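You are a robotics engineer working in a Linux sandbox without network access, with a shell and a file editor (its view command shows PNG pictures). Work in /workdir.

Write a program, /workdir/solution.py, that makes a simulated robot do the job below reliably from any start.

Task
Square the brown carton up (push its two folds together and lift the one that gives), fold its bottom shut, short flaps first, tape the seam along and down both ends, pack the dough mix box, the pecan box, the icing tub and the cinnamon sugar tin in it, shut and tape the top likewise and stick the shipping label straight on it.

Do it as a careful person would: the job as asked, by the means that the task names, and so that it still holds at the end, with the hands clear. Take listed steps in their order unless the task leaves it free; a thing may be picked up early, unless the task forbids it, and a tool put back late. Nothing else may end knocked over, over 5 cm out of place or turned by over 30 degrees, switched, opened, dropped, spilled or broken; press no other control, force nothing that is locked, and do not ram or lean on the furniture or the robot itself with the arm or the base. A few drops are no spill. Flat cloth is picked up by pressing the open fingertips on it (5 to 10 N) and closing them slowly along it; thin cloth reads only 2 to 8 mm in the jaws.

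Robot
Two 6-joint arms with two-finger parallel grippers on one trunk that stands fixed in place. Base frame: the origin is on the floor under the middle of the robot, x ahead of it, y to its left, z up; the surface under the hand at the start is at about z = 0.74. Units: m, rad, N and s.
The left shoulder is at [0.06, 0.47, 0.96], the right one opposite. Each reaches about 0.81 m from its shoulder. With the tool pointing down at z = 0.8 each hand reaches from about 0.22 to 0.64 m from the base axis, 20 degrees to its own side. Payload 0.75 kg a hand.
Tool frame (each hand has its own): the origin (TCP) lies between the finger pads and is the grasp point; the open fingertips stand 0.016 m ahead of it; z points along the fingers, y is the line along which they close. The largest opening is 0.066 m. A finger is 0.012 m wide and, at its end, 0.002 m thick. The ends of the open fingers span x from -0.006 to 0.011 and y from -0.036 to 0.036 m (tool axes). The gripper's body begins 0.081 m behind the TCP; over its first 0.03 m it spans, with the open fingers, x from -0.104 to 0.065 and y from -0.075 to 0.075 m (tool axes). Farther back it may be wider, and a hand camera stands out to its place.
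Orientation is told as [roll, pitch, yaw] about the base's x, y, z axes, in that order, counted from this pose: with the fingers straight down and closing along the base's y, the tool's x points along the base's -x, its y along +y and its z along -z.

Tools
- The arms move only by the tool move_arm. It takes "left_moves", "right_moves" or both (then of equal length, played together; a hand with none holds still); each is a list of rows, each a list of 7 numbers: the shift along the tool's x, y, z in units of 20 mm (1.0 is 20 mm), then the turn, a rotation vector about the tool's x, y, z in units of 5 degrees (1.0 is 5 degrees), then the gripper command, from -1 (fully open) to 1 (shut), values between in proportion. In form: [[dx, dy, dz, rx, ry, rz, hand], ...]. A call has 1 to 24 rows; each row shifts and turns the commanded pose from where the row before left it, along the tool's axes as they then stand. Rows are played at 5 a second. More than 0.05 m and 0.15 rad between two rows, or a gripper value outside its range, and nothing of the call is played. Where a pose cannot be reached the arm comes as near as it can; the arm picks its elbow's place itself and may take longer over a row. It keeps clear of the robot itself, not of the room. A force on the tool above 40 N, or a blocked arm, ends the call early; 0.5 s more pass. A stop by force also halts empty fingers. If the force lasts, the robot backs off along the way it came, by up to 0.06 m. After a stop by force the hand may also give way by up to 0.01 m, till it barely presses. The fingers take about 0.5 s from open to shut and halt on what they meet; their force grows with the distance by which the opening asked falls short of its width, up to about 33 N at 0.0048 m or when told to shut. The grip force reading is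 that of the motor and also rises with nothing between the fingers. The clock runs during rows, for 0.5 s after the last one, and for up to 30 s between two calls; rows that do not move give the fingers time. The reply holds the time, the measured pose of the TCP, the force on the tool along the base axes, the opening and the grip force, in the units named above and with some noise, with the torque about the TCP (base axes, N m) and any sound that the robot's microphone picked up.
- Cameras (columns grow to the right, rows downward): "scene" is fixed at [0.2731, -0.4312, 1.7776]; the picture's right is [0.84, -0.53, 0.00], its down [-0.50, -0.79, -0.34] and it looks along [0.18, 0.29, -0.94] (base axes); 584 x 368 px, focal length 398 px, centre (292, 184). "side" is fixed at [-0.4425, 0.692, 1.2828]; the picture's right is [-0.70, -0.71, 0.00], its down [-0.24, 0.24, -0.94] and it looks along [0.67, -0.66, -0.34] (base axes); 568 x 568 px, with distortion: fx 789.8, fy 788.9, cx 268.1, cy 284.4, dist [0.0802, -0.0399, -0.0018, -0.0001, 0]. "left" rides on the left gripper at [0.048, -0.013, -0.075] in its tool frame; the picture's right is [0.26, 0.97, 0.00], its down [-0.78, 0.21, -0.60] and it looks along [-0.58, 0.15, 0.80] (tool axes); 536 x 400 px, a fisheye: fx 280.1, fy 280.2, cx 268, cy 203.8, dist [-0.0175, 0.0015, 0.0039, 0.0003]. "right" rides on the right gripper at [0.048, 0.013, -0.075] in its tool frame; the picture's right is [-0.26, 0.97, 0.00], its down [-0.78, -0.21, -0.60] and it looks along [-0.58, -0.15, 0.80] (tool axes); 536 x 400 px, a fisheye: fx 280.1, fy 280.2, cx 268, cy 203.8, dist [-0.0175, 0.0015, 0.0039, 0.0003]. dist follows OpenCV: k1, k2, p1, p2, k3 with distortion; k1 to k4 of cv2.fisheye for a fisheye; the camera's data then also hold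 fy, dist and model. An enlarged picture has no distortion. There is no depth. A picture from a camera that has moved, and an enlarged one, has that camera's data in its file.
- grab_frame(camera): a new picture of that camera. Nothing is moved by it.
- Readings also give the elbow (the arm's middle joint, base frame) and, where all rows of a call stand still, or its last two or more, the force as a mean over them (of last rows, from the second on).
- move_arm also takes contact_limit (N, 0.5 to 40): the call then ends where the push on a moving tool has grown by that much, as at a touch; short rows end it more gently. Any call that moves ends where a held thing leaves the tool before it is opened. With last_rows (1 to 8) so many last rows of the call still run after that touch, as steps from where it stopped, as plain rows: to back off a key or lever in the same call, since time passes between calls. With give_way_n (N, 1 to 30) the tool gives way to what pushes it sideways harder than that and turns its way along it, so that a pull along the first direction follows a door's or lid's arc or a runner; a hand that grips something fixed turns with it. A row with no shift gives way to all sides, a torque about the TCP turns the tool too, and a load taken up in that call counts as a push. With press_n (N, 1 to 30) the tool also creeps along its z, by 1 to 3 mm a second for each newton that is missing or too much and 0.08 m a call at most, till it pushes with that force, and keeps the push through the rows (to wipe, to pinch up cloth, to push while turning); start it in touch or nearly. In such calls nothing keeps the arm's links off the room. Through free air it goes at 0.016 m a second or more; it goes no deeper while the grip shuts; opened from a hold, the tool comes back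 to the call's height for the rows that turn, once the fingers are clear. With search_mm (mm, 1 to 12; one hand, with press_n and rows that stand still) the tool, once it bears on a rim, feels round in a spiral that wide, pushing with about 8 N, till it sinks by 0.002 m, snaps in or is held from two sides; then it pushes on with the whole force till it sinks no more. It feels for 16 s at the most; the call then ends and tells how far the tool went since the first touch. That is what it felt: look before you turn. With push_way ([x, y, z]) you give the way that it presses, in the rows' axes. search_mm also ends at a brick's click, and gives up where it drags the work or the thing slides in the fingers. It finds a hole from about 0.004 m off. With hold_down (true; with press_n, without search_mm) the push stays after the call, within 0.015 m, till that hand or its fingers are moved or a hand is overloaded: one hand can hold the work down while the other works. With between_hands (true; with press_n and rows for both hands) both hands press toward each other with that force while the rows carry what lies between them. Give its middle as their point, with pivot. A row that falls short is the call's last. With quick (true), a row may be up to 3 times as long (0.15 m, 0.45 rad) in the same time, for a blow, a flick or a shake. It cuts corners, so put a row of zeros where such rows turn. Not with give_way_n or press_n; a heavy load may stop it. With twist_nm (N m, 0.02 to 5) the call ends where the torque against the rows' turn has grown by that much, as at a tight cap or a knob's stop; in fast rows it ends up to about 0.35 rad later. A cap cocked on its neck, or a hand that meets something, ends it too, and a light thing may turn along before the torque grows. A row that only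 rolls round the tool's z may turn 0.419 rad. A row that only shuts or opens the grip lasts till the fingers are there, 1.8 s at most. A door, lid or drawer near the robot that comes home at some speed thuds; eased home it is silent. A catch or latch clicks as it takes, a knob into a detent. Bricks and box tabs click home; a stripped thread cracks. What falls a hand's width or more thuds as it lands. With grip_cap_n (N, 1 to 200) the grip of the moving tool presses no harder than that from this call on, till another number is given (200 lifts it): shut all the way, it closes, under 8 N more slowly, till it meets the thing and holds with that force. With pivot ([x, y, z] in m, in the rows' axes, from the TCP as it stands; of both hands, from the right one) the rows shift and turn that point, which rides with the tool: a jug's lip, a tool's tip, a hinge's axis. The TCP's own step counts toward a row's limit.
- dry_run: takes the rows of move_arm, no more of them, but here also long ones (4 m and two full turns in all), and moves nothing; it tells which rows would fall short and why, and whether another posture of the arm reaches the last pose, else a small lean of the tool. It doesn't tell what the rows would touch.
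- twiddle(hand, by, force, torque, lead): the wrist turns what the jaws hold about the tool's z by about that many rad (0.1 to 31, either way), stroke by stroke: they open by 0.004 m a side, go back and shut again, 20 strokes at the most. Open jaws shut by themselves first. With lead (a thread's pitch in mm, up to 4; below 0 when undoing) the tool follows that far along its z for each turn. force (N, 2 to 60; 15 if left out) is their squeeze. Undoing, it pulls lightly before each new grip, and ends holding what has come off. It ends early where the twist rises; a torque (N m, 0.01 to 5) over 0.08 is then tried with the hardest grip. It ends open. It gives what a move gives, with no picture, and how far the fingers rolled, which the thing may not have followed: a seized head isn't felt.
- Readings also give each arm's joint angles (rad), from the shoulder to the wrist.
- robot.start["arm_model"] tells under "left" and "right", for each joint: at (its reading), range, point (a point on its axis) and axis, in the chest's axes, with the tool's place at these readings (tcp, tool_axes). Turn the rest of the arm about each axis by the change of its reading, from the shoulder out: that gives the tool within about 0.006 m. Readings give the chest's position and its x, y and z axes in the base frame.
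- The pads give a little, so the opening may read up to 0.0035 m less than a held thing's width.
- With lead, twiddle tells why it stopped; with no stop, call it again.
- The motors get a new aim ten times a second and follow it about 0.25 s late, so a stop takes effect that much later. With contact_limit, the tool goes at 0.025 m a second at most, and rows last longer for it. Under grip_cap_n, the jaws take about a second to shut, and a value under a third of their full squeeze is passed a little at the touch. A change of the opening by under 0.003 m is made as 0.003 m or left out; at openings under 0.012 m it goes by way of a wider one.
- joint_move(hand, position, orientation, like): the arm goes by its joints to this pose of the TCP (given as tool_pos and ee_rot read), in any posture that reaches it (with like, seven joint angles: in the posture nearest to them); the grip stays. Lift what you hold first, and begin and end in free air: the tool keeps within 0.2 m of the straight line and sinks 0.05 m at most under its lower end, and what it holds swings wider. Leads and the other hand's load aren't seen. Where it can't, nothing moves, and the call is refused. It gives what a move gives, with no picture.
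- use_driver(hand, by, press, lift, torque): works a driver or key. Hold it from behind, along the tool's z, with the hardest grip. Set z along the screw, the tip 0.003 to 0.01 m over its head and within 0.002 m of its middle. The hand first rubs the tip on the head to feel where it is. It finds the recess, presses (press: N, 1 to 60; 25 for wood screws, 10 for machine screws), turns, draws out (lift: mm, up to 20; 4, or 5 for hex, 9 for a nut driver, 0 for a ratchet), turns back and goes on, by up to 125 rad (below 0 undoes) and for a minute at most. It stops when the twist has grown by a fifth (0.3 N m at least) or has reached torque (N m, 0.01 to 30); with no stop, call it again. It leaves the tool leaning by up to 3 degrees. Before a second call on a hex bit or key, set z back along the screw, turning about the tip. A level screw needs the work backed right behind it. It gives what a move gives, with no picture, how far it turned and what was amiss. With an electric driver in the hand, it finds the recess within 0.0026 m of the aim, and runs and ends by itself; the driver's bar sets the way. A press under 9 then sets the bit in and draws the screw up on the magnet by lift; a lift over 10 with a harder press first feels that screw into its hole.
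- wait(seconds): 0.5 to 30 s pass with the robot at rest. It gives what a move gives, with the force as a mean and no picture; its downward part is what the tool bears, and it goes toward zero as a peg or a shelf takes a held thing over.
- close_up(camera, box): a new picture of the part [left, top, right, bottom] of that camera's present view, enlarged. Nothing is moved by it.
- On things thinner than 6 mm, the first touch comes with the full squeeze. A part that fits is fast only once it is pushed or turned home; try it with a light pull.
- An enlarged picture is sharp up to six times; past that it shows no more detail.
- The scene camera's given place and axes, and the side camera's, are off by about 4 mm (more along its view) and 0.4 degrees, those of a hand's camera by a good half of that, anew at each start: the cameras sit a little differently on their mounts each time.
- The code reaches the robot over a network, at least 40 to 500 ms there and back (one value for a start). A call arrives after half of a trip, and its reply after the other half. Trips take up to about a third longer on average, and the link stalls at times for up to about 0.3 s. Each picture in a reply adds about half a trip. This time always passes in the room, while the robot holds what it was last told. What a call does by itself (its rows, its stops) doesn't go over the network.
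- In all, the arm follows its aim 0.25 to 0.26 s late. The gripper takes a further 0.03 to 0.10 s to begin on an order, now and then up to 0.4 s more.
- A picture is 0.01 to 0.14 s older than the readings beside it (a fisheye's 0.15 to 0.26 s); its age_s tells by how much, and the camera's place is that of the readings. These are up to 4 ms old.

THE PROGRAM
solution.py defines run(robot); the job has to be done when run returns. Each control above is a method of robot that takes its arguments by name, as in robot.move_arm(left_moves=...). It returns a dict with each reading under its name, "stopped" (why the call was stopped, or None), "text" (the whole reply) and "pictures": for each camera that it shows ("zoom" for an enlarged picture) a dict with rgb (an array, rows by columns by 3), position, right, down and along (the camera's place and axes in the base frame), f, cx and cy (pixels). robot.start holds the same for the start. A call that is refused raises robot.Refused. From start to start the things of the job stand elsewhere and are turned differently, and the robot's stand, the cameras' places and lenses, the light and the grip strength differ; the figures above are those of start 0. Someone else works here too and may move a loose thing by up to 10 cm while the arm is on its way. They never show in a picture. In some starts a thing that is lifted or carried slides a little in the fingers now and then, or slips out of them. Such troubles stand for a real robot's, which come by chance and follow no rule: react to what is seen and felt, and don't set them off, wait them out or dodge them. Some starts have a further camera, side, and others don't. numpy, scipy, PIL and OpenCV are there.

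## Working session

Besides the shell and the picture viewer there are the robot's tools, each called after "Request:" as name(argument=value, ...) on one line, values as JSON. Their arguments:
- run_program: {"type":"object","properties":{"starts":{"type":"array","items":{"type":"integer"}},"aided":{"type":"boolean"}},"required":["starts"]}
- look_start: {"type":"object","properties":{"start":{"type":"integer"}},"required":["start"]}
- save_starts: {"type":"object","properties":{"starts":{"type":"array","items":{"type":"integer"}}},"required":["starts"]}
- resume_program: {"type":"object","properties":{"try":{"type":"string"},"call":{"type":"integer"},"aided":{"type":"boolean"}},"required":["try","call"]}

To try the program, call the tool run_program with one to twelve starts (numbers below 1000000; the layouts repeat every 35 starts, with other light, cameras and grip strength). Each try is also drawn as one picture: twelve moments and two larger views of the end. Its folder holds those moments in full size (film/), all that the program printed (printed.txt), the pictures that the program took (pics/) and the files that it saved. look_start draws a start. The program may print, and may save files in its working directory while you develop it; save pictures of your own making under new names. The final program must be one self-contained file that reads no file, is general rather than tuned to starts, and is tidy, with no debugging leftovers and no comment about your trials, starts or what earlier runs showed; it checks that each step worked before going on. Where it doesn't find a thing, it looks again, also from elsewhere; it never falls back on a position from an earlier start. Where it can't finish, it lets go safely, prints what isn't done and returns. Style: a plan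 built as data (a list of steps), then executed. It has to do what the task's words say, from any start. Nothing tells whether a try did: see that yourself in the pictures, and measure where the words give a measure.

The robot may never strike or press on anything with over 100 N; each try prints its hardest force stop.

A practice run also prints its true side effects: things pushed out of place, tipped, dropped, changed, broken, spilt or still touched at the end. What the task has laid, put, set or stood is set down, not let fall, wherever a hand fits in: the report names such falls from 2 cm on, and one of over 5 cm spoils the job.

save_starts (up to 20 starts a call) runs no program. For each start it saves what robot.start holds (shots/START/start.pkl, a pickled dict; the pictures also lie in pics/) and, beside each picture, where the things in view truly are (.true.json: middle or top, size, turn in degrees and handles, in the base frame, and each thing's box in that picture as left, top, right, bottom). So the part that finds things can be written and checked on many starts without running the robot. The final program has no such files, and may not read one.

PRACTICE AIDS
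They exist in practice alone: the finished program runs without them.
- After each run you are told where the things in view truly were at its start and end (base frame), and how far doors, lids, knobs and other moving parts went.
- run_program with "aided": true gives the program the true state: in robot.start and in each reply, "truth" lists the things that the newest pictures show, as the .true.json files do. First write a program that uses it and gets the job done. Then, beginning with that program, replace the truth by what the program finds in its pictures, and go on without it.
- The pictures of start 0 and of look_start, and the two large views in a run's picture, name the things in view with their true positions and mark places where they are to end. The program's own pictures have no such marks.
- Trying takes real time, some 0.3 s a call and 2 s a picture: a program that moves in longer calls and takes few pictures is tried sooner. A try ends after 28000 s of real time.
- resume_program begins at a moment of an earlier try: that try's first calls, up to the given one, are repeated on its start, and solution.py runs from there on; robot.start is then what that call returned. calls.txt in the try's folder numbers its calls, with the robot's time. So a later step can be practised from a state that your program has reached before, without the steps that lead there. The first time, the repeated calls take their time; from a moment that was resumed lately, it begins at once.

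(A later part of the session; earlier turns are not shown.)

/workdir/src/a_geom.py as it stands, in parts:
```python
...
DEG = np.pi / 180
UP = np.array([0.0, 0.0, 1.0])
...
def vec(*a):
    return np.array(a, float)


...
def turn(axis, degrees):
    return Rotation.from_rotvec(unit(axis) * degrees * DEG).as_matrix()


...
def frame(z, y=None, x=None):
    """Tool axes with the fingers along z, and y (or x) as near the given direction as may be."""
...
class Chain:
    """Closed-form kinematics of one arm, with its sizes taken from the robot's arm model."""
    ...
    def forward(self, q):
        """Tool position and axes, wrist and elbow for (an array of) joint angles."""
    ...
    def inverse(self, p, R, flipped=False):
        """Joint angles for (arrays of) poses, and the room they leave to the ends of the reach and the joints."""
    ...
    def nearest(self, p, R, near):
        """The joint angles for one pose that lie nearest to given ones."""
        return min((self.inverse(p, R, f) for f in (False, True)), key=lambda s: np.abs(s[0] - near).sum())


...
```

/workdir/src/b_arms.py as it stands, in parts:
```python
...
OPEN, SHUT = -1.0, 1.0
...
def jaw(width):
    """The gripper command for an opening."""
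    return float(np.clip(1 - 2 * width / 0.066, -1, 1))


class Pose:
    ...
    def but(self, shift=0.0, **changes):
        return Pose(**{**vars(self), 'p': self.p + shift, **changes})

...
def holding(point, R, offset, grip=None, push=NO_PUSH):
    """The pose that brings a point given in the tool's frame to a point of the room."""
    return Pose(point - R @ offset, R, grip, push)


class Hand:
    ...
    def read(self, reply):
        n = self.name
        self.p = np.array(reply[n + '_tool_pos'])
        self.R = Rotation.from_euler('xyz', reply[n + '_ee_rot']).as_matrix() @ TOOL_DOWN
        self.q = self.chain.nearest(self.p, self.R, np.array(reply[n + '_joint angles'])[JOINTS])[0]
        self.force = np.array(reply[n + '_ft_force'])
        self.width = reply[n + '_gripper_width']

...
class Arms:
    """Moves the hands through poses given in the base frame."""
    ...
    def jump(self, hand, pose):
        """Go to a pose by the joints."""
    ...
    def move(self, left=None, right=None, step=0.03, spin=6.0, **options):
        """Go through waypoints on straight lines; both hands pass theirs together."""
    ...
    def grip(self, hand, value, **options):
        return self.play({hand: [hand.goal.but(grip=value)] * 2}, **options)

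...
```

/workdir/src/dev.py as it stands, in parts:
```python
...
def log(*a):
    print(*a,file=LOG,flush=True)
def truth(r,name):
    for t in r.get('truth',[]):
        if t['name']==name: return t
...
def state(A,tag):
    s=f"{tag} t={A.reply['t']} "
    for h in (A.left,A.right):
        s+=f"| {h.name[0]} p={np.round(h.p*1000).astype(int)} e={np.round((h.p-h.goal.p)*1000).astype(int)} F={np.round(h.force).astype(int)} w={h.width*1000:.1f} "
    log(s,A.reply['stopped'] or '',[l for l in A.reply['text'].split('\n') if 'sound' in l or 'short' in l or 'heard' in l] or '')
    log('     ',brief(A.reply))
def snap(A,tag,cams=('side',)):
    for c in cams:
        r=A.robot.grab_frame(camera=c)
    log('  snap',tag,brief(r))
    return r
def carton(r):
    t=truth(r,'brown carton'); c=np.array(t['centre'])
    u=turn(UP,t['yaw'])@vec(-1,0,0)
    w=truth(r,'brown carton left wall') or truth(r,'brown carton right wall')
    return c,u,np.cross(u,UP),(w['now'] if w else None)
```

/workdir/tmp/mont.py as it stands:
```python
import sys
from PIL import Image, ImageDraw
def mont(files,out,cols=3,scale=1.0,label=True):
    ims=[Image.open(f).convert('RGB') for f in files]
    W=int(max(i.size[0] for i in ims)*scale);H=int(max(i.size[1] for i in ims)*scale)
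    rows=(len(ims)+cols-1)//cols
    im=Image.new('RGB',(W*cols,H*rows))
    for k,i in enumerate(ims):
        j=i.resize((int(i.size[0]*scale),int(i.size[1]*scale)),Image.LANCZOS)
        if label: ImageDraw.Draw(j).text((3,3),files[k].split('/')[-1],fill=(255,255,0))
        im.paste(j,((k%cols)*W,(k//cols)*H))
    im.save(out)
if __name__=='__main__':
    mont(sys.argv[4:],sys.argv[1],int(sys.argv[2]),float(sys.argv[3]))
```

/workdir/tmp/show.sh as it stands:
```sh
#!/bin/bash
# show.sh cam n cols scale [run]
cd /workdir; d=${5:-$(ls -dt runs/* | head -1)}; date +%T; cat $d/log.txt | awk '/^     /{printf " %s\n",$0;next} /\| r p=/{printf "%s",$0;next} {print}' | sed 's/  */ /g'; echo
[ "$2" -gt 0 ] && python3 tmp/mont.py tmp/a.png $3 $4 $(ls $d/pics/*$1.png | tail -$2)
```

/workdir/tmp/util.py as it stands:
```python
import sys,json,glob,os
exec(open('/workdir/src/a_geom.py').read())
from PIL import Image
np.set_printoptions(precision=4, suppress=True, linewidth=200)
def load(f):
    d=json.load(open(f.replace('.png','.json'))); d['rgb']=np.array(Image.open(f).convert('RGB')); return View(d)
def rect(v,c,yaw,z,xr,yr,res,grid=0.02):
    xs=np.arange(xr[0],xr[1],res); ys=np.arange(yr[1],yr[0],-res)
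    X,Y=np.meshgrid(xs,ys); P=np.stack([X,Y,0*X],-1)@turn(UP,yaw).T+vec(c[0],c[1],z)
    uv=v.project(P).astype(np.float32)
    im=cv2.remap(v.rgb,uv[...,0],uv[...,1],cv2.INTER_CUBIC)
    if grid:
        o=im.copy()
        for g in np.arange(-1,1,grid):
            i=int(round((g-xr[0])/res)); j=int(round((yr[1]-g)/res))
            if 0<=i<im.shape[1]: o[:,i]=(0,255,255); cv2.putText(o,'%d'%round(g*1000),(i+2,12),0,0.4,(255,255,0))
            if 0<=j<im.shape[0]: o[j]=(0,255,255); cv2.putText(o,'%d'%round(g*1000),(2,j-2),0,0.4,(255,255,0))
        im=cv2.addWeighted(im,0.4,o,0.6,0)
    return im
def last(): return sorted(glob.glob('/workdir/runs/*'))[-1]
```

View /workdir/runs/026_start24/film.png

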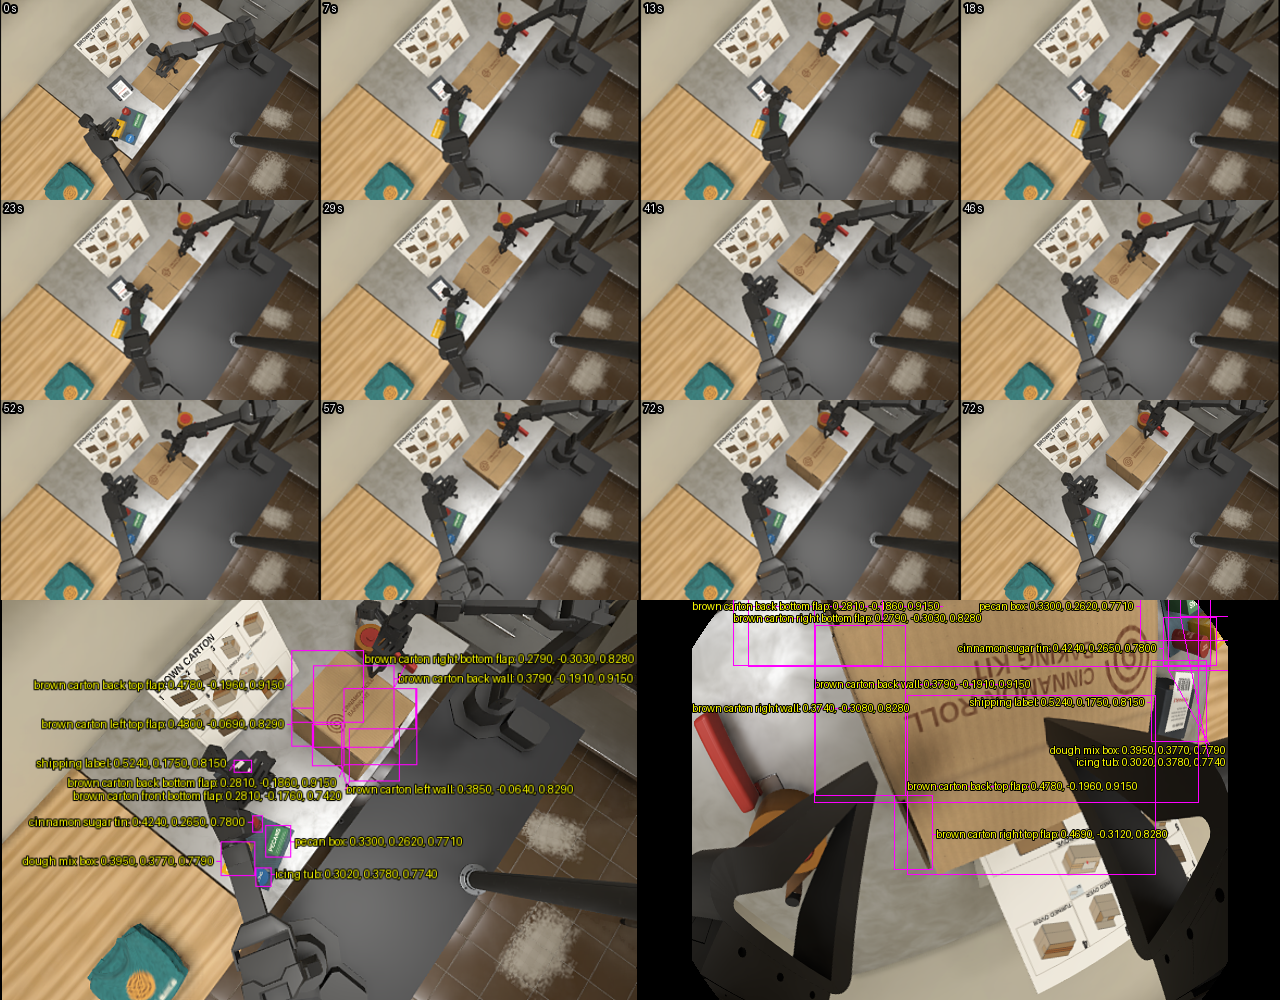

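```bash
cd /workdir; python3 - <<'E'
import json,glob
d=json.load(open(glob.glob('shots/24/pics/*scene.true.json')[0]))
print(json.dumps(d)[:6000])
E
cat runs/026_start24/printed.txt | head -50; tail -5 runs/026_start24/calls.txt
```

```text
{"time_s": 0.0, "things": [{"name": "brown carton", "centre": [0.382, -0.01, 0.742], "size": [0.24, 0.111, 0.004], "yaw": -92.0, "tilt": 0, "foot_top_z": [0.74, 0.743]}, {"name": "dough mix box", "centre": [0.395, 0.377, 0.779], "size": [0.11, 0.052, 0.068], "yaw": -72.0, "tilt": 0, "foot_top_z": [0.745, 0.813], "box": [203, 219, 232, 256]}, {"name": "brown carton inside", "top": [0.332, -0.008, 0.828], "size": [0.228, 0.158], "yaw": -92.0}, {"name": "pecan box", "centre": [0.33, 0.262, 0.771], "size": [0.09, 0.046, 0.052], "yaw": -72.0, "tilt": 0, "foot_top_z": [0.745, 0.797], "box": [242, 207, 265, 236]}, {"name": "icing tub", "centre": [0.302, 0.378, 0.774], "size": [0.054, 0.054, 0.058], "yaw": -75.0, "tilt": 0, "foot_top_z": [0.745, 0.803], "box": [229, 246, 247, 263]}, {"name": "cinnamon sugar tin", "centre": [0.424, 0.265, 0.78], "size": [0.046, 0.046, 0.07], "yaw": -75.0, "tilt": 0, "foot_top_z": [0.745, 0.815], "box": [222, 198, 239, 213]}, {"name": "shipping label", "centre": [0.524, 0.175, 0.815], "size": [0.076, 0.114, 0.0], "yaw": -99.0, "tilt": 0, "foot_top_z": [0.814, 0.816], "box": [204, 147, 243, 185]}, {"name": "brown carton left wall", "centre": [0.383, 0.026, 0.749], "moves": "turns", "axis": [-1.0, 0.04, 0.0], "pivot": [0.38, -0.059, 0.75], "now": 2.0, "shut_open": [90.0, 0.0], "box": [257, 137, 309, 188]}, {"name": "brown carton left bottom flap", "centre": [0.288, 0.029, 0.749], "handles": [[0.253, 0.003, 0.75]], "moves": "turns", "axis": [-0.04, -1.0, 0.03], "pivot": [0.331, 0.027, 0.749], "now": 0.0, "shut_open":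 [90.0, 0.0], "box": [280, 153, 326, 202]}, {"name": "brown carton front bottom flap", "centre": [0.283, -0.006, 0.742], "handles": [[0.25, 0.034, 0.742]], "moves": "turns", "axis": [0.04, 1.0, 0.0], "pivot": [0.326, -0.007, 0.742], "now": 0.0, "shut_open": [90.0, 0.0], "box": [284, 153, 339, 203]}, {"name": "packing board", "centre": [0.361, 0.323, 0.742], "size": [0.21, 0.16, 0.005], "yaw": -75.0, "tilt": 0, "foot_top_z": [0.74, 0.745], "box": [217, 195, 269, 268]}, {"name": "brown carton back wall", "centre": [0.375, -0.179, 0.752], "moves": "turns", "axis": [-1.0, 0.04, 0.0], "pivot": [0.371, -0.299, 0.75], "now": 178.0, "shut_open": [90.0, 0.0], "box": [297, 105, 345, 153]}, {"name": "brown carton back bottom flap", "centre": [0.277, -0.176, 0.752], "handles": [[0.24, -0.213, 0.752]], "moves": "turns", "axis": [-0.04, -1.0, 0.0], "pivot": [0.32, -0.177, 0.752], "now": 0.0, "shut_open": [90.0, 0.0], "box": [310, 108, 367, 167]}, {"name": "brown carton left top flap", "centre": [0.478, 0.022, 0.749], "handles": [[0.513, 0.021, 0.749]], "moves": "turns", "axis": [0.04, 1.0, -0.03], "pivot": [0.435, 0.024, 0.749], "now": 0.0, "shut_open": [90.0, 0.0], "box": [240, 122, 285, 169]}, {"name": "brown carton front top flap", "centre": [0.481, -0.013, 0.742], "handles": [[0.515, -0.015, 0.742]], "moves": "turns", "axis": [-0.04, -1.0, 0.0], "pivot": [0.437, -0.012, 0.742], "now": 0.0, "shut_open": [90.0, 0.0], "box": [239, 121, 285, 166]}, {"name": "brown carton back top flap", "centre": [0.474, -0.183, 0.752], "handles": [[0.509, -0.184, 0.752]], "moves": "turns", "axis": [0.04, 1.0, 0.0], "pivot": [0.431, -0.181, 0.752], "now": 0.0, "shut_open": [90.0, 0.0], "box": [269, 75, 316, 132]}]}
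48 57.4 s move_arm
49 58.7 s move_arm
50 61.3 s move_arm
51 61.4 s grab_frame
52 72.0 s wait
```

```bash
cd /workdir; cat > tmp/t2.py <<'E'
exec(open('tmp/util.py').read()); import pickle
st=pickle.load(open('shots/24/start.pkl','rb'))
ch={n:Chain(st['arm_model'][n],np.array(st['chest position'])) for n in ('left','right')}
u=vec(0,1,0); v=vec(1,0,0)
def box(th,c,xend):
    Q=turn(u,th)
    cz=0.14*np.sin(th*DEG)+0.087*np.cos(th*DEG)
    return Q,vec(c[0]+(xend-c[0])*th/90,c[1],0.74+cz)
for c in ((0.38,-0.18),(0.45,-0.18),(0.40,-0.35),(0.50,-0.35),(0.4,-0.05)):
  print(c)
  res=[]
  for n in ('left','right'):
    for psi in (-60,-45,-30,-15,0,15,30,45,60):
      for al in (15,30):
        for m in (1,-1):
          for fl in (False,True):
            z=turn(u,al)@turn(UP,psi)@v; R0=frame(z,y=m*(turn(u,al)@UP))
            qs=[];rooms=[]
            for th in np.linspace(0,90,7):
                Q,o=box(th,c,0.42); R=Q@R0; p=o+Q@vec(-0.115,0,0.087)-R@vec(0,0,0.016)
                q,room=ch[n].inverse(p,R,fl); qs.append(q); rooms.append(room)
            qs=np.array(qs)
            sc=min(min(rooms),np.abs(qs[:,4]).min()-0.1, 1.0-np.abs(np.diff(qs,axis=0)).max())
            res.append((round(sc,2),n,psi,al,m,fl,np.round(qs[0]/DEG),np.round(qs[-1]/DEG)))
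  res.sort(key=lambda r:-r[0])
  for n in ('left','right'):
    for r in [r for r in res if r[1]==n][:3]: print('  ',*r)
E
python3 tmp/t2.py
```

```text
(0.38, -0.18)
   -1.7 left -45 15 1 False [  83.   46.   80. -117.   42.   53.] [ 46.  64.  11.  40.  79. -37.]
   -1.8 left -60 15 1 False [  78.   43.   88. -151.   37.   82.] [ 44.  67.  11.  51.  66. -43.]
   -2.03 left -45 30 1 False [  82.   42.   79. -101.   31.   48.] [ 44.  66.  11.  49.  85. -30.]
   0.15 right 60 30 1 False [ 43.   2. 162. 157.  61. -57.] [ 12.  35.  70.  64.  87. 108.]
   0.15 right 60 30 -1 True [ 43.   2. 162. -23. -61. -57.] [  12.   35.   70. -116.  -87.  108.]
   0.13 right 60 15 1 False [ 46.  12. 163. 165.  78. -76.] [12. 30. 78. 63. 78. 93.]
(0.45, -0.18)
   -1.32 left -60 30 1 True [ 69.  43.  81.  14. -20. -76.] [  43.   68.   11. -122.  -72.  146.]
   -1.7 left -45 15 1 False [  76.   48.   75. -123.   35.   55.] [ 46.  64.  11.  40.  79. -37.]
   -2.01 left -60 15 1 True [ 70.  46.  82.  17. -32. -90.] [  44.   67.   11. -129.  -66.  137.]
   0.22 right 60 15 1 False [ 31.  15. 153. 149.  72. -70.] [12. 30. 78. 63. 78. 93.]
   0.22 right 60 15 -1 True [ 31.  15. 153. -31. -72. -70.] [  12.   30.   78. -117.  -78.   93.]
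   0.21 right 60 30 1 False [ 30.   8. 151. 141.  59. -50.] [ 12.  35.  70.  64.  87. 108.]
(0.4, -0.35)
   -2.97 left -60 15 1 False [ 79.  80.  11. -72.  19.  -4.] [ 53.  69.  11.  47.  59. -38.]
   -2.97 left -60 15 -1 False [ 79.  80.  11. -72.  19. 176.] [ 53.  69.  11.  47.  59. 142.]
   -3.17 left -60 30 1 False [ 78.  78.  11. -43.  21. -18.] [ 52.  70.  11.  55.  63. -30.]
   0.21 right 60 30 1 False [-27.   2. 163.  86.  76. -48.] [ -8.  34.  72.  58. 103.  98.]
   0.17 right -15 15 -1 False [ 82.   5. 157. -78.  79.  68.] [ 19.  39.  44. -10. 116. -76.]
   0.15 right 60 15 1 False [-29.  12. 165.  90.  83. -73.] [-8. 28. 80. 57. 95. 83.]
(0.5, -0.35)
   -2.97 left -60 15 1 False [ 71.  80.  11. -59.  12. -17.] [ 53.  69.  11.  47.  59. -38.]
   -2.97 left -60 15 -1 False [ 71.  80.  11. -59.  12. 163.] [ 53.  69.  11.  47.  59. 142.]
   -3.17 left -60 30 1 False [ 70.  78.  11. -23.  16. -40.] [ 52.  70.  11.  55.  63. -30.]
   0.34 right 60 15 1 False [-17.  17. 146. 100.  79. -60.] [-8. 28. 80. 57. 95. 83.]
   0.33 right 60 30 1 False [-16.  12. 144.  94.  73. -39.] [ -8.  34.  72.  58. 103.  98.]
   0.18 right 45 15 1 False [-10.  10. 157. 121.  72. -68.] [-4. 28. 73. 44. 96. 90.]
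(0.4, -0.05)
   -0.23 left -60 15 1 True [ 70.  28. 120.  12. -51. -83.] [  35.   55.   31. -123.  -69.  124.]
   -0.46 left -45 15 1 False [  78.   29.  115. -137.   50.   76.] [ 37.  62.  11.  43.  86. -42.]
   -0.57 left -60 30 1 True [ 68.  25. 119.   8. -39. -68.] [  34.   67.   11. -119.  -80.  142.]
   0.02 right 60 15 -1 True [ 63.  20. 140.   2. -62. -78.] [  26.   39.   62. -117.  -69.  106.]
   -0.14 right 60 30 1 False [ 61.  14. 139. 176.  49. -62.] [ 25.  45.  52.  65.  79. 120.]
   -0.14 right 60 30 -1 True [ 61.  14. 139.  -4. -49. -62.] [  25.   45.   52. -115.  -79.  120.]
```

View /workdir/tmp/lay.png

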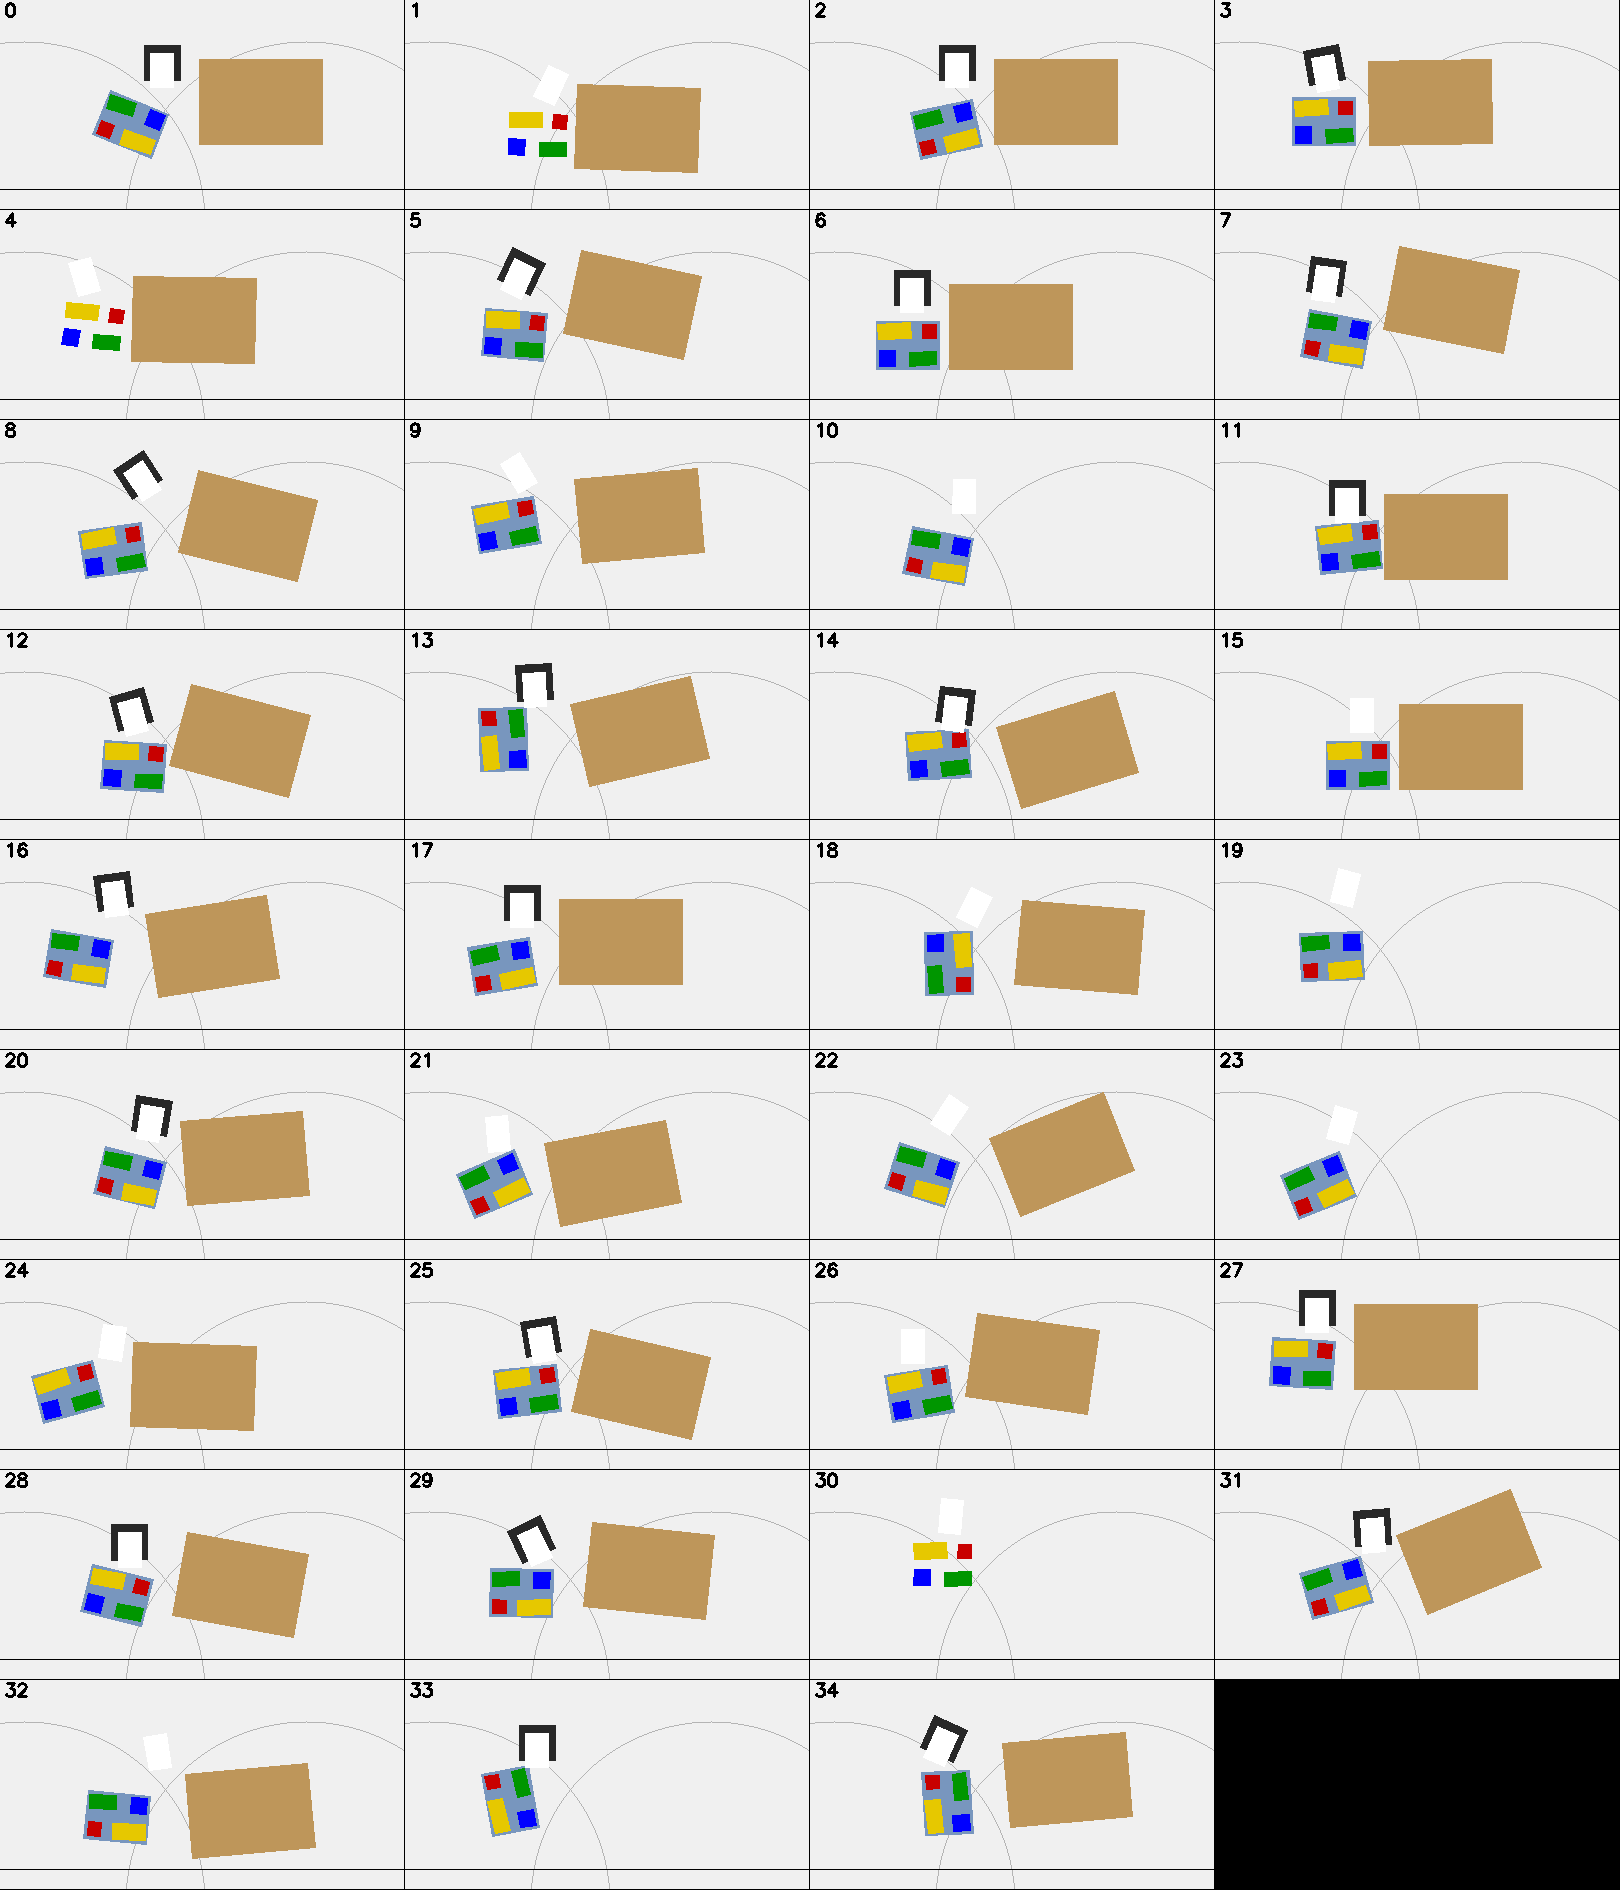

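```bash
cd /workdir; cat > src/c_room.py <<'E'


FINGER_BALLS = np.array([(0, 1, 15, 1), (9, 1, 15, 1), (-1, 4, 2, 4), (9, 4, 2, 4), (-4, 7, -12, 7), (9, 7, -12, 7),
                         (-8, 10, -28, 10), (10, 10, -28, 10), (-11, 13, -45, 13), (11, 13, -45, 13),
                         (-11, 13, -66, 13), (11, 13, -66, 13)]) / 1000
BODY_BALLS = np.array([(x, y, -90, 14) for x in (-17, 17) for y in (-62, -37, -12, 12, 37, 62)]
                      + [(52, 17, -82, 17), (-90, 0, -118, 28), (-55, 0, -120, 22)]
                      + [(0, 0, z, 38) for z in (-130, -165, -200)]) / 1000


class Block:
    """A box-shaped piece of the room."""

    def __init__(self, centre, size, R=np.eye(3)):
        self.centre, self.half, self.R = np.array(centre, float), np.array(size, float) / 2, R

    def distance(self, points):
        d = np.abs((points - self.centre) @ self.R) - self.half
        return np.linalg.norm(np.maximum(d, 0), axis=-1) + np.minimum(d.max(-1), 0)


def balls(name, chain, q, width):
    """Centres and radii of balls that fill an arm, for (an array of) joint angles; the fingers come first."""
    p, R, wrist, elbow = chain.forward(q)
    finger = FINGER_BALLS + vec(0, width / 2, 0, 0)
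    own = np.vstack([np.stack([finger, finger * vec(1, -1, 1, 1)], 1).reshape(-1, 4),
                     BODY_BALLS * vec(1, 1 if name == 'right' else -1, 1, 1)])
    along = np.linspace(0.15, 1, 6)[:, None]
    centres = np.concatenate([p[..., None, :] + own[:, :3] @ np.swapaxes(R, -1, -2),
                              wrist[..., None, :] + along * (elbow - wrist)[..., None, :]], -2)
    return centres, np.concatenate([own[:, 3], np.full(6, 0.04)])


def clearance(shape, blocks, first=0):
    """The least gap between balls (from the given one on) and blocks."""
    centres, radii = shape
    return np.min([(b.distance(centres[..., first:, :]) - radii[first:]).min(-1) for b in blocks], axis=0)
E
cat > tmp/t2.py <<'E'
exec(open('tmp/util.py').read()); import pickle
exec(open('src/c_room.py').read())
st=pickle.load(open('shots/24/start.pkl','rb'))
ch={n:Chain(st['arm_model'][n],np.array(st['chest position'])) for n in ('left','right')}
for c,yaw in (((0.38,-0.18),0),((0.45,-0.18),0),((0.45,-0.28),0),((0.50,-0.35),0),((0.45,-0.1),0),((0.45,-0.2),30)):
  u=turn(UP,yaw)@vec(0,1,0); v=np.cross(u,UP); B=np.column_stack([v,u,UP])
  print(c,yaw)
  res=[]
  n='right'
  o=vec(c[0],c[1],0.74+0.087)
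  obs=[Block(o-0.12*u,(0.28,0.004,0.17),B),Block(o+0.12*u,(0.28,0.004,0.17),B),Block(vec(0,0,0.5),(0.34,2,0.66))]
  for off in (0,-0.03):
    for psi in (-45,-30,-15,0,15,30,45):
      for al in (20,30,40):
        for m in (1,-1):
          for fl in (False,True):
            qs=[];rooms=[]
            p0=o-0.115*v+0.087*UP+off*u; p1=vec(0.46,c[1],0.74+0.32)+off*u
            for s in np.linspace(0,1,7):
                Q=turn(u,al+(97-al)*s); R=Q@frame(turn(UP,psi)@v,y=m*UP)
                p=p0+(p1-p0)*s-R@vec(0,0,0.016)
                q,room=ch[n].inverse(p,R,fl); qs.append(q); rooms.append(room)
            qs=np.array(qs)
            cl=clearance(balls(n,ch[n],qs[0],0.05),obs)
            sc=min(min(rooms),np.abs(qs[:,4]).min()-0.1, 1.0-np.abs(np.diff(qs,axis=0)).max(),cl*15)
            res.append((round(sc,2),round(cl,3),off,psi,al,m,fl,np.round(qs[0]/DEG),np.round(qs[-1]/DEG)))
  res.sort(key=lambda r:-r[0])
  for r in res[:4]: print('  ',*r)
E
python3 tmp/t2.py
```

```text
(0.38, -0.18) 0
   0.41 0.059 0 15 40 -1 False [ 79.  -5. 142. -78.  44.  43.] [ 29.  28.  48.  17. 102. -57.]
   0.36 0.048 -0.03 15 40 -1 False [ 77. -11. 147. -79.  43.  43.] [ 26.  24.  55.  17. 100. -60.]
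   0.34 0.057 0 15 30 -1 False [ 84.  -0. 144. -90.  54.  56.] [ 29.  28.  48.  17. 102. -57.]
   0.32 0.045 0 15 20 -1 False [ 88.   7. 145. -97.  65.  66.] [ 29.  28.  48.  17. 102. -57.]
(0.45, -0.18) 0
   0.33 0.059 0 15 40 -1 False [ 64.  -2. 137. -86.  33.  39.] [ 29.  28.  48.  17. 102. -57.]
   0.25 0.057 0 15 30 -1 False [  68.    2.  141. -102.   44.   56.] [ 29.  28.  48.  17. 102. -57.]
   0.25 0.031 -0.03 45 40 1 False [ 34.  -6. 153. 149.  33. -41.] [ 14.  15.  80.  46.  81. 102.]
   0.24 0.048 -0.03 15 40 -1 False [ 61.  -6. 142. -90.  31.  40.] [ 26.  24.  55.  17. 100. -60.]
(0.45, -0.28) 0
   0.34 0.068 -0.03 0 30 -1 False [ 61. -10. 154. -94.  49.  48.] [ 21.  20.  59.   3. 107. -69.]
   0.34 0.071 -0.03 0 40 -1 False [ 56. -14. 150. -77.  40.  26.] [ 21.  20.  59.   3. 107. -69.]
   0.33 0.031 -0.03 45 40 1 False [  3. -12. 159. 110.  46. -25.] [ 1. 12. 84. 45. 90. 92.]
   0.31 0.062 0 0 20 -1 False [  69.    2.  152. -100.   63.   63.] [ 24.  23.  55.   3. 108. -65.]
(0.5, -0.35) 0
   0.47 0.031 -0.03 45 40 1 False [-17.  -2. 148.  91.  56. -21.] [-8. 13. 83. 44. 97. 85.]
   0.43 0.028 -0.03 45 30 1 False [-18.   2. 152. 101.  61. -40.] [-8. 13. 83. 44. 97. 85.]
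   0.39 0.026 -0.03 45 20 1 False [-19.   7. 154. 109.  69. -57.] [-8. 13. 83. 44. 97. 85.]
   0.33 0.047 -0.03 30 40 1 False [ -6. -13. 153. 102.  35. -19.] [-2. 13. 76. 30. 98. 92.]
(0.45, -0.1) 0
   0.14 0.043 -0.03 15 20 -1 False [  74.   14.  133. -106.   57.   62.] [ 34.  38.  31.  17. 107. -50.]
   0.14 0.045 -0.03 15 30 -1 False [ 72.   9. 131. -96.  46.  51.] [ 34.  38.  31.  17. 107. -50.]
   0.14 0.048 -0.03 15 40 -1 False [ 68.   5. 128. -80.  37.  36.] [ 34.  38.  31.  17. 107. -50.]
   -0.02 0.03 0 30 40 -1 False [  63.    6.  131. -114.   24.   64.] [ 32.  30.  49.  29.  89. -54.]
(0.45, -0.2) 30
   0.24 0.026 0 30 20 1 False [  9.   4. 154. 119.  60. -59.] [ 22.  34.  42.  31. 112.  93.]
   0.24 0.029 0 30 30 1 False [ 11.  -2. 150. 108.  49. -40.] [ 22.  34.  42.  31. 112.  93.]
   0.24 0.033 0 30 40 1 False [ 12.  -5. 145.  91.  43. -17.] [ 22.  34.  42.  31. 112.  93.]
   0.23 0.026 -0.03 45 20 1 False [ -4.  14. 141.  92.  73. -49.] [ 13.  36.  45.  45. 113.  89.]
```

```bash
cd /workdir; cat >> src/dev.py <<'E'

def boxframe(r):
    """centre of the tube and axes from the truth's pivots"""
    t={x['name'].replace('brown carton ',''):x for x in r['truth']}
    return t
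def plan_q(h,poses,tag=''):
    q=h.goal_q; o=[]
    for p in poses:
        q,room=h.chain.nearest(p.p,p.R,q); o.append('%s %.2f'%(np.round(q/DEG).astype(int),room))
    log('  IK',tag,' | '.join(o))
def jumpf(A,h,pose,flipped=False):
    q,room=h.chain.inverse(pose.p,pose.R,flipped); log('  jump',h.name,np.round(q/DEG),round(room,2))
    h.q=q; A.jump(h,pose)
E
cat > src/exp16.py <<'E'
def run(robot):
    A=Arms(robot); L,R=A.left,A.right
    A.jump(L,L.goal); A.jump(R,R.goal)
    r=snap(A,'',('scene','side'))
    c,u,v,g=carton(r); c[2]=0.74
    log(truth(r,'brown carton back bottom flap'))
    def P(a,b,w): return c+a*u+b*v+w*UP
    def pose(p,al,grip): return holding(p,turn(u,al)@frame(turn(UP,15)@v,y=-UP),vec(0.004,0,0.016),grip)
    A.move(right=R.goal.but(vec(-0.05,0,0.08)))
    p0=P(-0.01,-0.115,0.175)
    jumpf(A,R,pose(p0-0.05*v+0.12*UP,35,OPEN))
    A.move(right=[pose(p0-0.04*v+0.02*UP,35,OPEN),pose(p0,35,OPEN)],step=0.015); state(A,'around'); snap(A,'')
    p1=P(-0.01,-0.107,0.205)
    A.move(right=pose(p1,35,SHUT),step=0.005); A.grip(R,SHUT); state(A,'pinch'); snap(A,'')
    p2=vec(0.45,-0.15,0.74+0.325)
    for s in (0.25,0.5,0.75,1.0):
        p=p1+(p2-p1)*s; p[2]=0.74+np.interp(s,[0,0.25,0.5,0.75,1],[0.205,0.26,0.30,0.32,0.325])
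        A.move(right=pose(p,35+65*s,SHUT),step=0.012,spin=4); state(A,'s%g'%s); snap(A,'')
    for dx,z,al in ((0.02,0.30,100),(0.045,0.28,97),(0.055,0.262,93),(0.055,0.256,90)):
        A.move(right=pose(vec(0.45+dx,-0.15,0.74+z),al,SHUT),step=0.008,spin=4); state(A,'down%g'%z); snap(A,'')
    A.grip(R,jaw(0.04)); A.move(right=R.goal.but(0.08*UP)); state(A,'off'); r=snap(A,'',('scene','side'))
    for t in r['truth']:
        if 'carton' in t['name']: log(t)
E
cat src/a_geom.py src/b_arms.py src/c_room.py src/dev.py src/exp16.py > solution.py
```

```text
(no output)
```

Request:
resume_program(try="026_start24", call=52, aided=true)

```text
start 24: the program ran to its end; ended at 98 s after 31 calls; force stops 0; side effects: none; picture: runs/032_start24/film.png
truly, at the start (base frame, m): brown carton middle [0.382, -0.01, 0.742], turned -92.0 degrees; dough mix box middle [0.395, 0.377, 0.779], turned -72.0 degrees; brown carton inside top [0.332, -0.008, 0.828], turned -92.0 degrees; pecan box middle [0.33, 0.262, 0.771], turned -72.0 degrees; icing tub middle [0.302, 0.378, 0.774], turned -75.0 degrees; cinnamon sugar tin middle [0.424, 0.265, 0.78], turned -75.0 degrees; shipping label middle [0.524, 0.175, 0.815], turned -99.0 degrees; brown carton left wall middle [0.383, 0.026, 0.749], turned to 2.0 degrees (shut 90.0, open 0.0); brown carton left bottom flap middle [0.288, 0.029, 0.749], turned to 0.0 degrees (shut 90.0, open 0.0); brown carton front bottom flap middle [0.283, -0.006, 0.742], turned to 0.0 degrees (shut 90.0, open 0.0); packing board middle [0.361, 0.323, 0.742], turned -75.0 degrees; brown carton back wall middle [0.375, -0.179, 0.752], turned to 178.0 degrees (shut 90.0, open 0.0); brown carton back bottom flap middle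 [0.277, -0.176, 0.752], turned to 0.0 degrees (shut 90.0, open 0.0); brown carton left top flap middle [0.478, 0.022, 0.749], turned to 0.0 degrees (shut 90.0, open 0.0); brown carton front top flap middle [0.481, -0.013, 0.742], turned to 0.0 degrees (shut 90.0, open 0.0); brown carton back top flap middle [0.474, -0.183, 0.752], turned to 0.0 degrees (shut 90.0, open 0.0)
truly, at the end (base frame, m): brown carton middle [0.478, -0.182, 0.881], turned -94.0 degrees; dough mix box middle [0.395, 0.377, 0.779], turned -72.0 degrees; brown carton inside top [0.565, -0.188, 0.931], turned -94.0 degrees; pecan box middle [0.33, 0.262, 0.771], turned -72.0 degrees; icing tub middle [0.302, 0.378, 0.774], turned -75.0 degrees; cinnamon sugar tin middle [0.424, 0.265, 0.78], turned -75.0 degrees; shipping label middle [0.524, 0.175, 0.815], turned -99.0 degrees; brown carton front bottom flap middle [0.478, -0.182, 0.98], turned to 0.1 degrees (shut 90.0, open 0.0); brown carton left bottom flap middle [0.574, -0.067, 0.976], turned to -1.2 degrees (shut 90.0, open 0.0); brown carton back bottom flap middle [0.638, -0.196, 0.978], turned to 18.1 degrees (shut 90.0, open 0.0); brown carton right bottom flap middle [0.556, -0.311, 0.976], turned to -0.0 degrees (shut 90.0, open 0.0); brown carton left wall middle [0.573, -0.068, 0.881], turned to 88.9 degrees (shut 90.0, open 0.0); brown carton back wall middle [0.651, -0.197, 0.881], turned to 91.1 degrees (shut 90.0, open 0.0); brown carton right wall middle [0.556, -0.311, 0.881], turned to 88.9 degrees (shut 90.0, open 0.0); label feeder middle [0.549, 0.171, 0.777], turned -99.0 degrees; brown carton front top flap middle [0.479, -0.182, 0.783], turned to 1.3 degrees (shut 90.0, open 0.0)
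truly, parts that move: brown carton left wall turns from 90 (shut) to 0 (open) degrees: 2 at the start, 2 to 96.1 on the way, 88.9 at the end; brown carton left bottom flap turns from 90 (shut) to 0 (open) degrees: 0 at the start, -2.2 to 0 on the way, -1.2 at the end; brown carton front bottom flap turns from 90 (shut) to 0 (open) degrees: 0 at the start, 0 to 0.1 on the way, 0.1 at the end; brown carton back wall turns from 90 (shut) to 0 (open) degrees: 178 at the start, 83.9 to 178 on the way, 91.1 at the end; brown carton back bottom flap turns from 90 (shut) to 0 (open) degrees: 0 at the start, -12.7 to 40 on the way, 18.1 at the end; brown carton left top flap turns from 90 (shut) to 0 (open) degrees: 0 at the start, 0 to 0.1 on the way, 0.1 at the end; brown carton front top flap turns from 90 (shut) to 0 (open) degrees: 0 at the start, 0 to 1.3 on the way, 1.3 at the end; brown carton back top flap turns from 90 (shut) to 0 (open) degrees: 0 at the start, 0 to 0 on the way, 0 at the end
```

```bash
cd /workdir; tmp/show.sh side 12 4 0.6
```

```text
14:23:33
 snap BOX[0.38, -0.181, 0.742] yaw-93.0 tilt0 lw=86.5 rw=86.5
{'name': 'brown carton back bottom flap', 'centre': [0.281, -0.186, 0.915], 'handles': [[0.244, -0.224, 0.915]], 'moves': 'turns', 'axis': [-0.05, -1.0, 0.0], 'pivot': [0.324, -0.189, 0.915], 'now': 0.0, 'shut_open': [90.0, 0.0]}
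 jump right [ 95. -18. 129. -61. 70. 23.] 0.86
around t=80.0 | l p=[ 408 138 1029] e=[ 0 1 -5] F=[0 0 2] w=0.0 | r p=[ 250 -185 926] e=[-1 -1 2] F=[-1 2 5] w=65.9 BOX[0.38, -0.181, 0.742] yaw-93.0 tilt0 lw=86.5 rw=86.5
 snap BOX[0.38, -0.181, 0.742] yaw-93.0 tilt0 lw=86.5 rw=86.5
pinch t=83.1 | l p=[ 408 138 1028] e=[ 0 1 -6] F=[-2 0 2] w=0.0 | r p=[ 259 -186 954] e=[-1 -1 0] F=[ 0 1 -6] w=5.4 BOX[0.373, -0.178, 0.751] yaw-93.0 tilt6 Kbf=-9.5 lw=85.2 rw=85.2
 snap BOX[0.373, -0.178, 0.751] yaw-93.0 tilt6 Kbf=-9.5 lw=85.2 rw=85.2
s0.25 t=85.2 | l p=[ 408 138 1028] e=[ 0 1 -6] F=[-1 1 1] w=0.0 | r p=[ 306 -178 1016] e=[-1 -1 3] F=[-2 -7 -4] w=5.1 BOX[0.365, -0.171, 0.788] yaw-94.0 tilt22 Kbf=-10 lw=85.2 rw=85.2
 snap BOX[0.365, -0.171, 0.788] yaw-94.0 tilt22 Kbf=-10 lw=85 rw=85
s0.5 t=87.0 | l p=[ 408 138 1028] e=[ 0 1 -6] F=[0 0 1] w=0.0 | r p=[ 354 -168 1057] e=[0 0 2] F=[-6 -7 -4] w=5.4 BOX[0.363, -0.164, 0.818] yaw-96.0 tilt35 Kbf=-11.4 lw=83.5 rw=83.5
 snap BOX[0.363, -0.164, 0.818] yaw-96.0 tilt35 Kbf=-11.4 lw=83.5 rw=83.5
s0.75 t=88.7 | l p=[ 408 138 1028] e=[ 0 1 -6] F=[-1 1 2] w=0.0 | r p=[ 406 -163 1079] e=[ 2 -4 2] F=[-9 -7 -5] w=6.2 BOX[0.373, -0.16, 0.836] yaw-97.0 tilt44 Kbf=-12.6 lw=84.3 rw=84.3
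 snap BOX[0.373, -0.16, 0.836] yaw-97.0 tilt44 Kbf=-12.7 lw=84.3 rw=84.3
s1 t=90.3 | l p=[ 408 138 1027] e=[ 0 1 -7] F=[-1 2 1] w=0.0 | r p=[ 457 -154 1083] e=[ 4 -4 2] F=[-14 -9 -6] w=8.1 BOX[0.384, -0.163, 0.847] yaw-98.0 tilt53 Kbf=-10.6 lw=93.1 rw=93.1
 snap BOX[0.384, -0.163, 0.847] yaw-98.0 tilt53 Kbf=-10.6 lw=93.2 rw=93.2
down0.3 t=92.1 | l p=[ 408 138 1027] e=[ 0 1 -7] F=[-1 1 0] w=0.0 | r p=[ 475 -152 1070] e=[ 2 -2 14] F=[-9 -6 7] w=9.5 BOX[0.398, -0.165, 0.857] yaw-98.0 tilt60 Kbf=9.4 lw=94.9 rw=94.9
 snap BOX[0.398, -0.165, 0.857] yaw-98.0 tilt60 Kbf=9.4 lw=94.9 rw=94.9
down0.28 t=93.6 | l p=[ 408 138 1027] e=[ 0 1 -7] F=[-1 1 0] w=0.0 | r p=[ 501 -155 1051] e=[ 5 -5 15] F=[-4 -3 9] w=10.0 BOX[0.415, -0.167, 0.867] yaw-98.0 tilt69 Kbf=26.8 lw=95.1 rw=95.1
 snap BOX[0.415, -0.167, 0.867] yaw-98.0 tilt69 Kbf=26.8 lw=95.1 rw=95.1
down0.262 t=94.8 | l p=[ 408 138 1027] e=[ 0 1 -7] F=[0 0 2] w=0.0 | r p=[ 513 -157 1038] e=[ 7 -7 20] F=[18 9 16] w=10.0 BOX[0.423, -0.169, 0.871] yaw-98.0 tilt74 Kbf=35.5 lw=94.9 rw=94.9
 snap BOX[0.423, -0.169, 0.871] yaw-98.0 tilt74 Kbf=35.5 lw=94.9 rw=94.9
down0.256 t=95.7 | l p=[ 408 138 1027] e=[ 0 1 -7] F=[-2 0 1] w=0.0 | r p=[ 514 -158 1032] e=[ 9 -8 19] F=[17 7 16] w=10.0 BOX[0.426, -0.169, 0.871] yaw-98.0 tilt75 Kbf=39.9 lw=94.5 rw=94.5
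 snap BOX[0.426, -0.169, 0.871] yaw-98.0 tilt75 Kbf=40 lw=94.5 rw=94.5
off t=98.1 | l p=[ 408 138 1027] e=[ 0 1 -7] F=[-1 1 0] w=0.0 | r p=[ 502 -153 1087] e=[-3 -2 -5] F=[-11 -7 -5] w=40.0 BOX[0.48, -0.182, 0.882] yaw-94.0 tilt90 Kbf=18.1 lw=89.1 rw=89.1
 snap BOX[0.478, -0.182, 0.881] yaw-94.0 tilt90 Kbf=18.1 lw=88.9 rw=88.9
{'name': 'brown carton', 'centre': [0.478, -0.182, 0.881], 'size': [0.24, 0.111, 0.004], 'yaw': -94.0, 'tilt': 90, 'foot_top_z': [0.826, 0.937]}
{'name': 'brown carton inside', 'top': [0.565, -0.188, 0.931], 'size': [0.228, 0.158], 'yaw': -94.0}
{'name': 'brown carton front bottom flap', 'centre': [0.478, -0.182, 0.98], 'handles': [[0.481, -0.143, 1.015]], 'moves': 'turns', 'axis': [0.07, 1.0, 0.0], 'pivot': [0.478, -0.182, 0.937], 'now': 0.1, 'shut_open': [90.0, 0.0]}
{'name': 'brown carton left bottom flap', 'centre': [0.574, -0.067, 0.976], 'handles': [[0.601, -0.069, 1.011]], 'moves': 'turns', 'axis': [1.0, -0.09, 0.0], 'pivot': [0.573, -0.068, 0.933], 'now': -1.2, 'shut_open': [90.0, 0.0]}
{'name': 'brown carton back bottom flap', 'centre': [0.638, -0.196, 0.978], 'handles': [[0.624, -0.234, 1.011]], 'moves': 'turns', 'axis': [-0.07, -1.0, 0.0], 'pivot': [0.651, -0.197, 0.937], 'now': 18.1, 'shut_open': [90.0, 0.0]}
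{'name': 'brown carton right bottom flap', 'centre': [0.556, -0.311, 0.976], 'handles': [[0.529, -0.309, 1.011]], 'moves': 'turns', 'axis': [-1.0, 0.09, 0.0], 'pivot': [0.556, -0.311, 0.933], 'now': -0.0, 'shut_open': [90.0, 0.0]}
{'name': 'brown carton left wall', 'centre': [0.573, -0.068, 0.881], 'moves': 'turns', 'axis': [0.0, 0.0, 1.0], 'pivot': [0.658, -0.077, 0.881], 'now': 88.9, 'shut_open': [90.0, 0.0]}
{'name': 'brown carton back wall', 'centre': [0.651, -0.197, 0.881], 'moves': 'turns', 'axis': [0.0, 0.0, 1.0], 'pivot': [0.641, -0.317, 0.881], 'now': 91.1, 'shut_open': [90.0, 0.0]}
{'name': 'brown carton right wall', 'centre': [0.556, -0.311, 0.881], 'moves': 'turns', 'axis': [0.0, 0.0, 1.0], 'pivot': [0.472, -0.302, 0.881], 'now': 88.9, 'shut_open': [90.0, 0.0]}
{'name': 'brown carton front top flap', 'centre': [0.479, -0.182, 0.783], 'handles': [[0.48, -0.182, 0.748]], 'moves': 'turns', 'axis': [-0.07, -1.0, 0.0], 'pivot': [0.478, -0.182, 0.826], 'now': 1.3, 'shut_open': [90.0, 0.0]}
```

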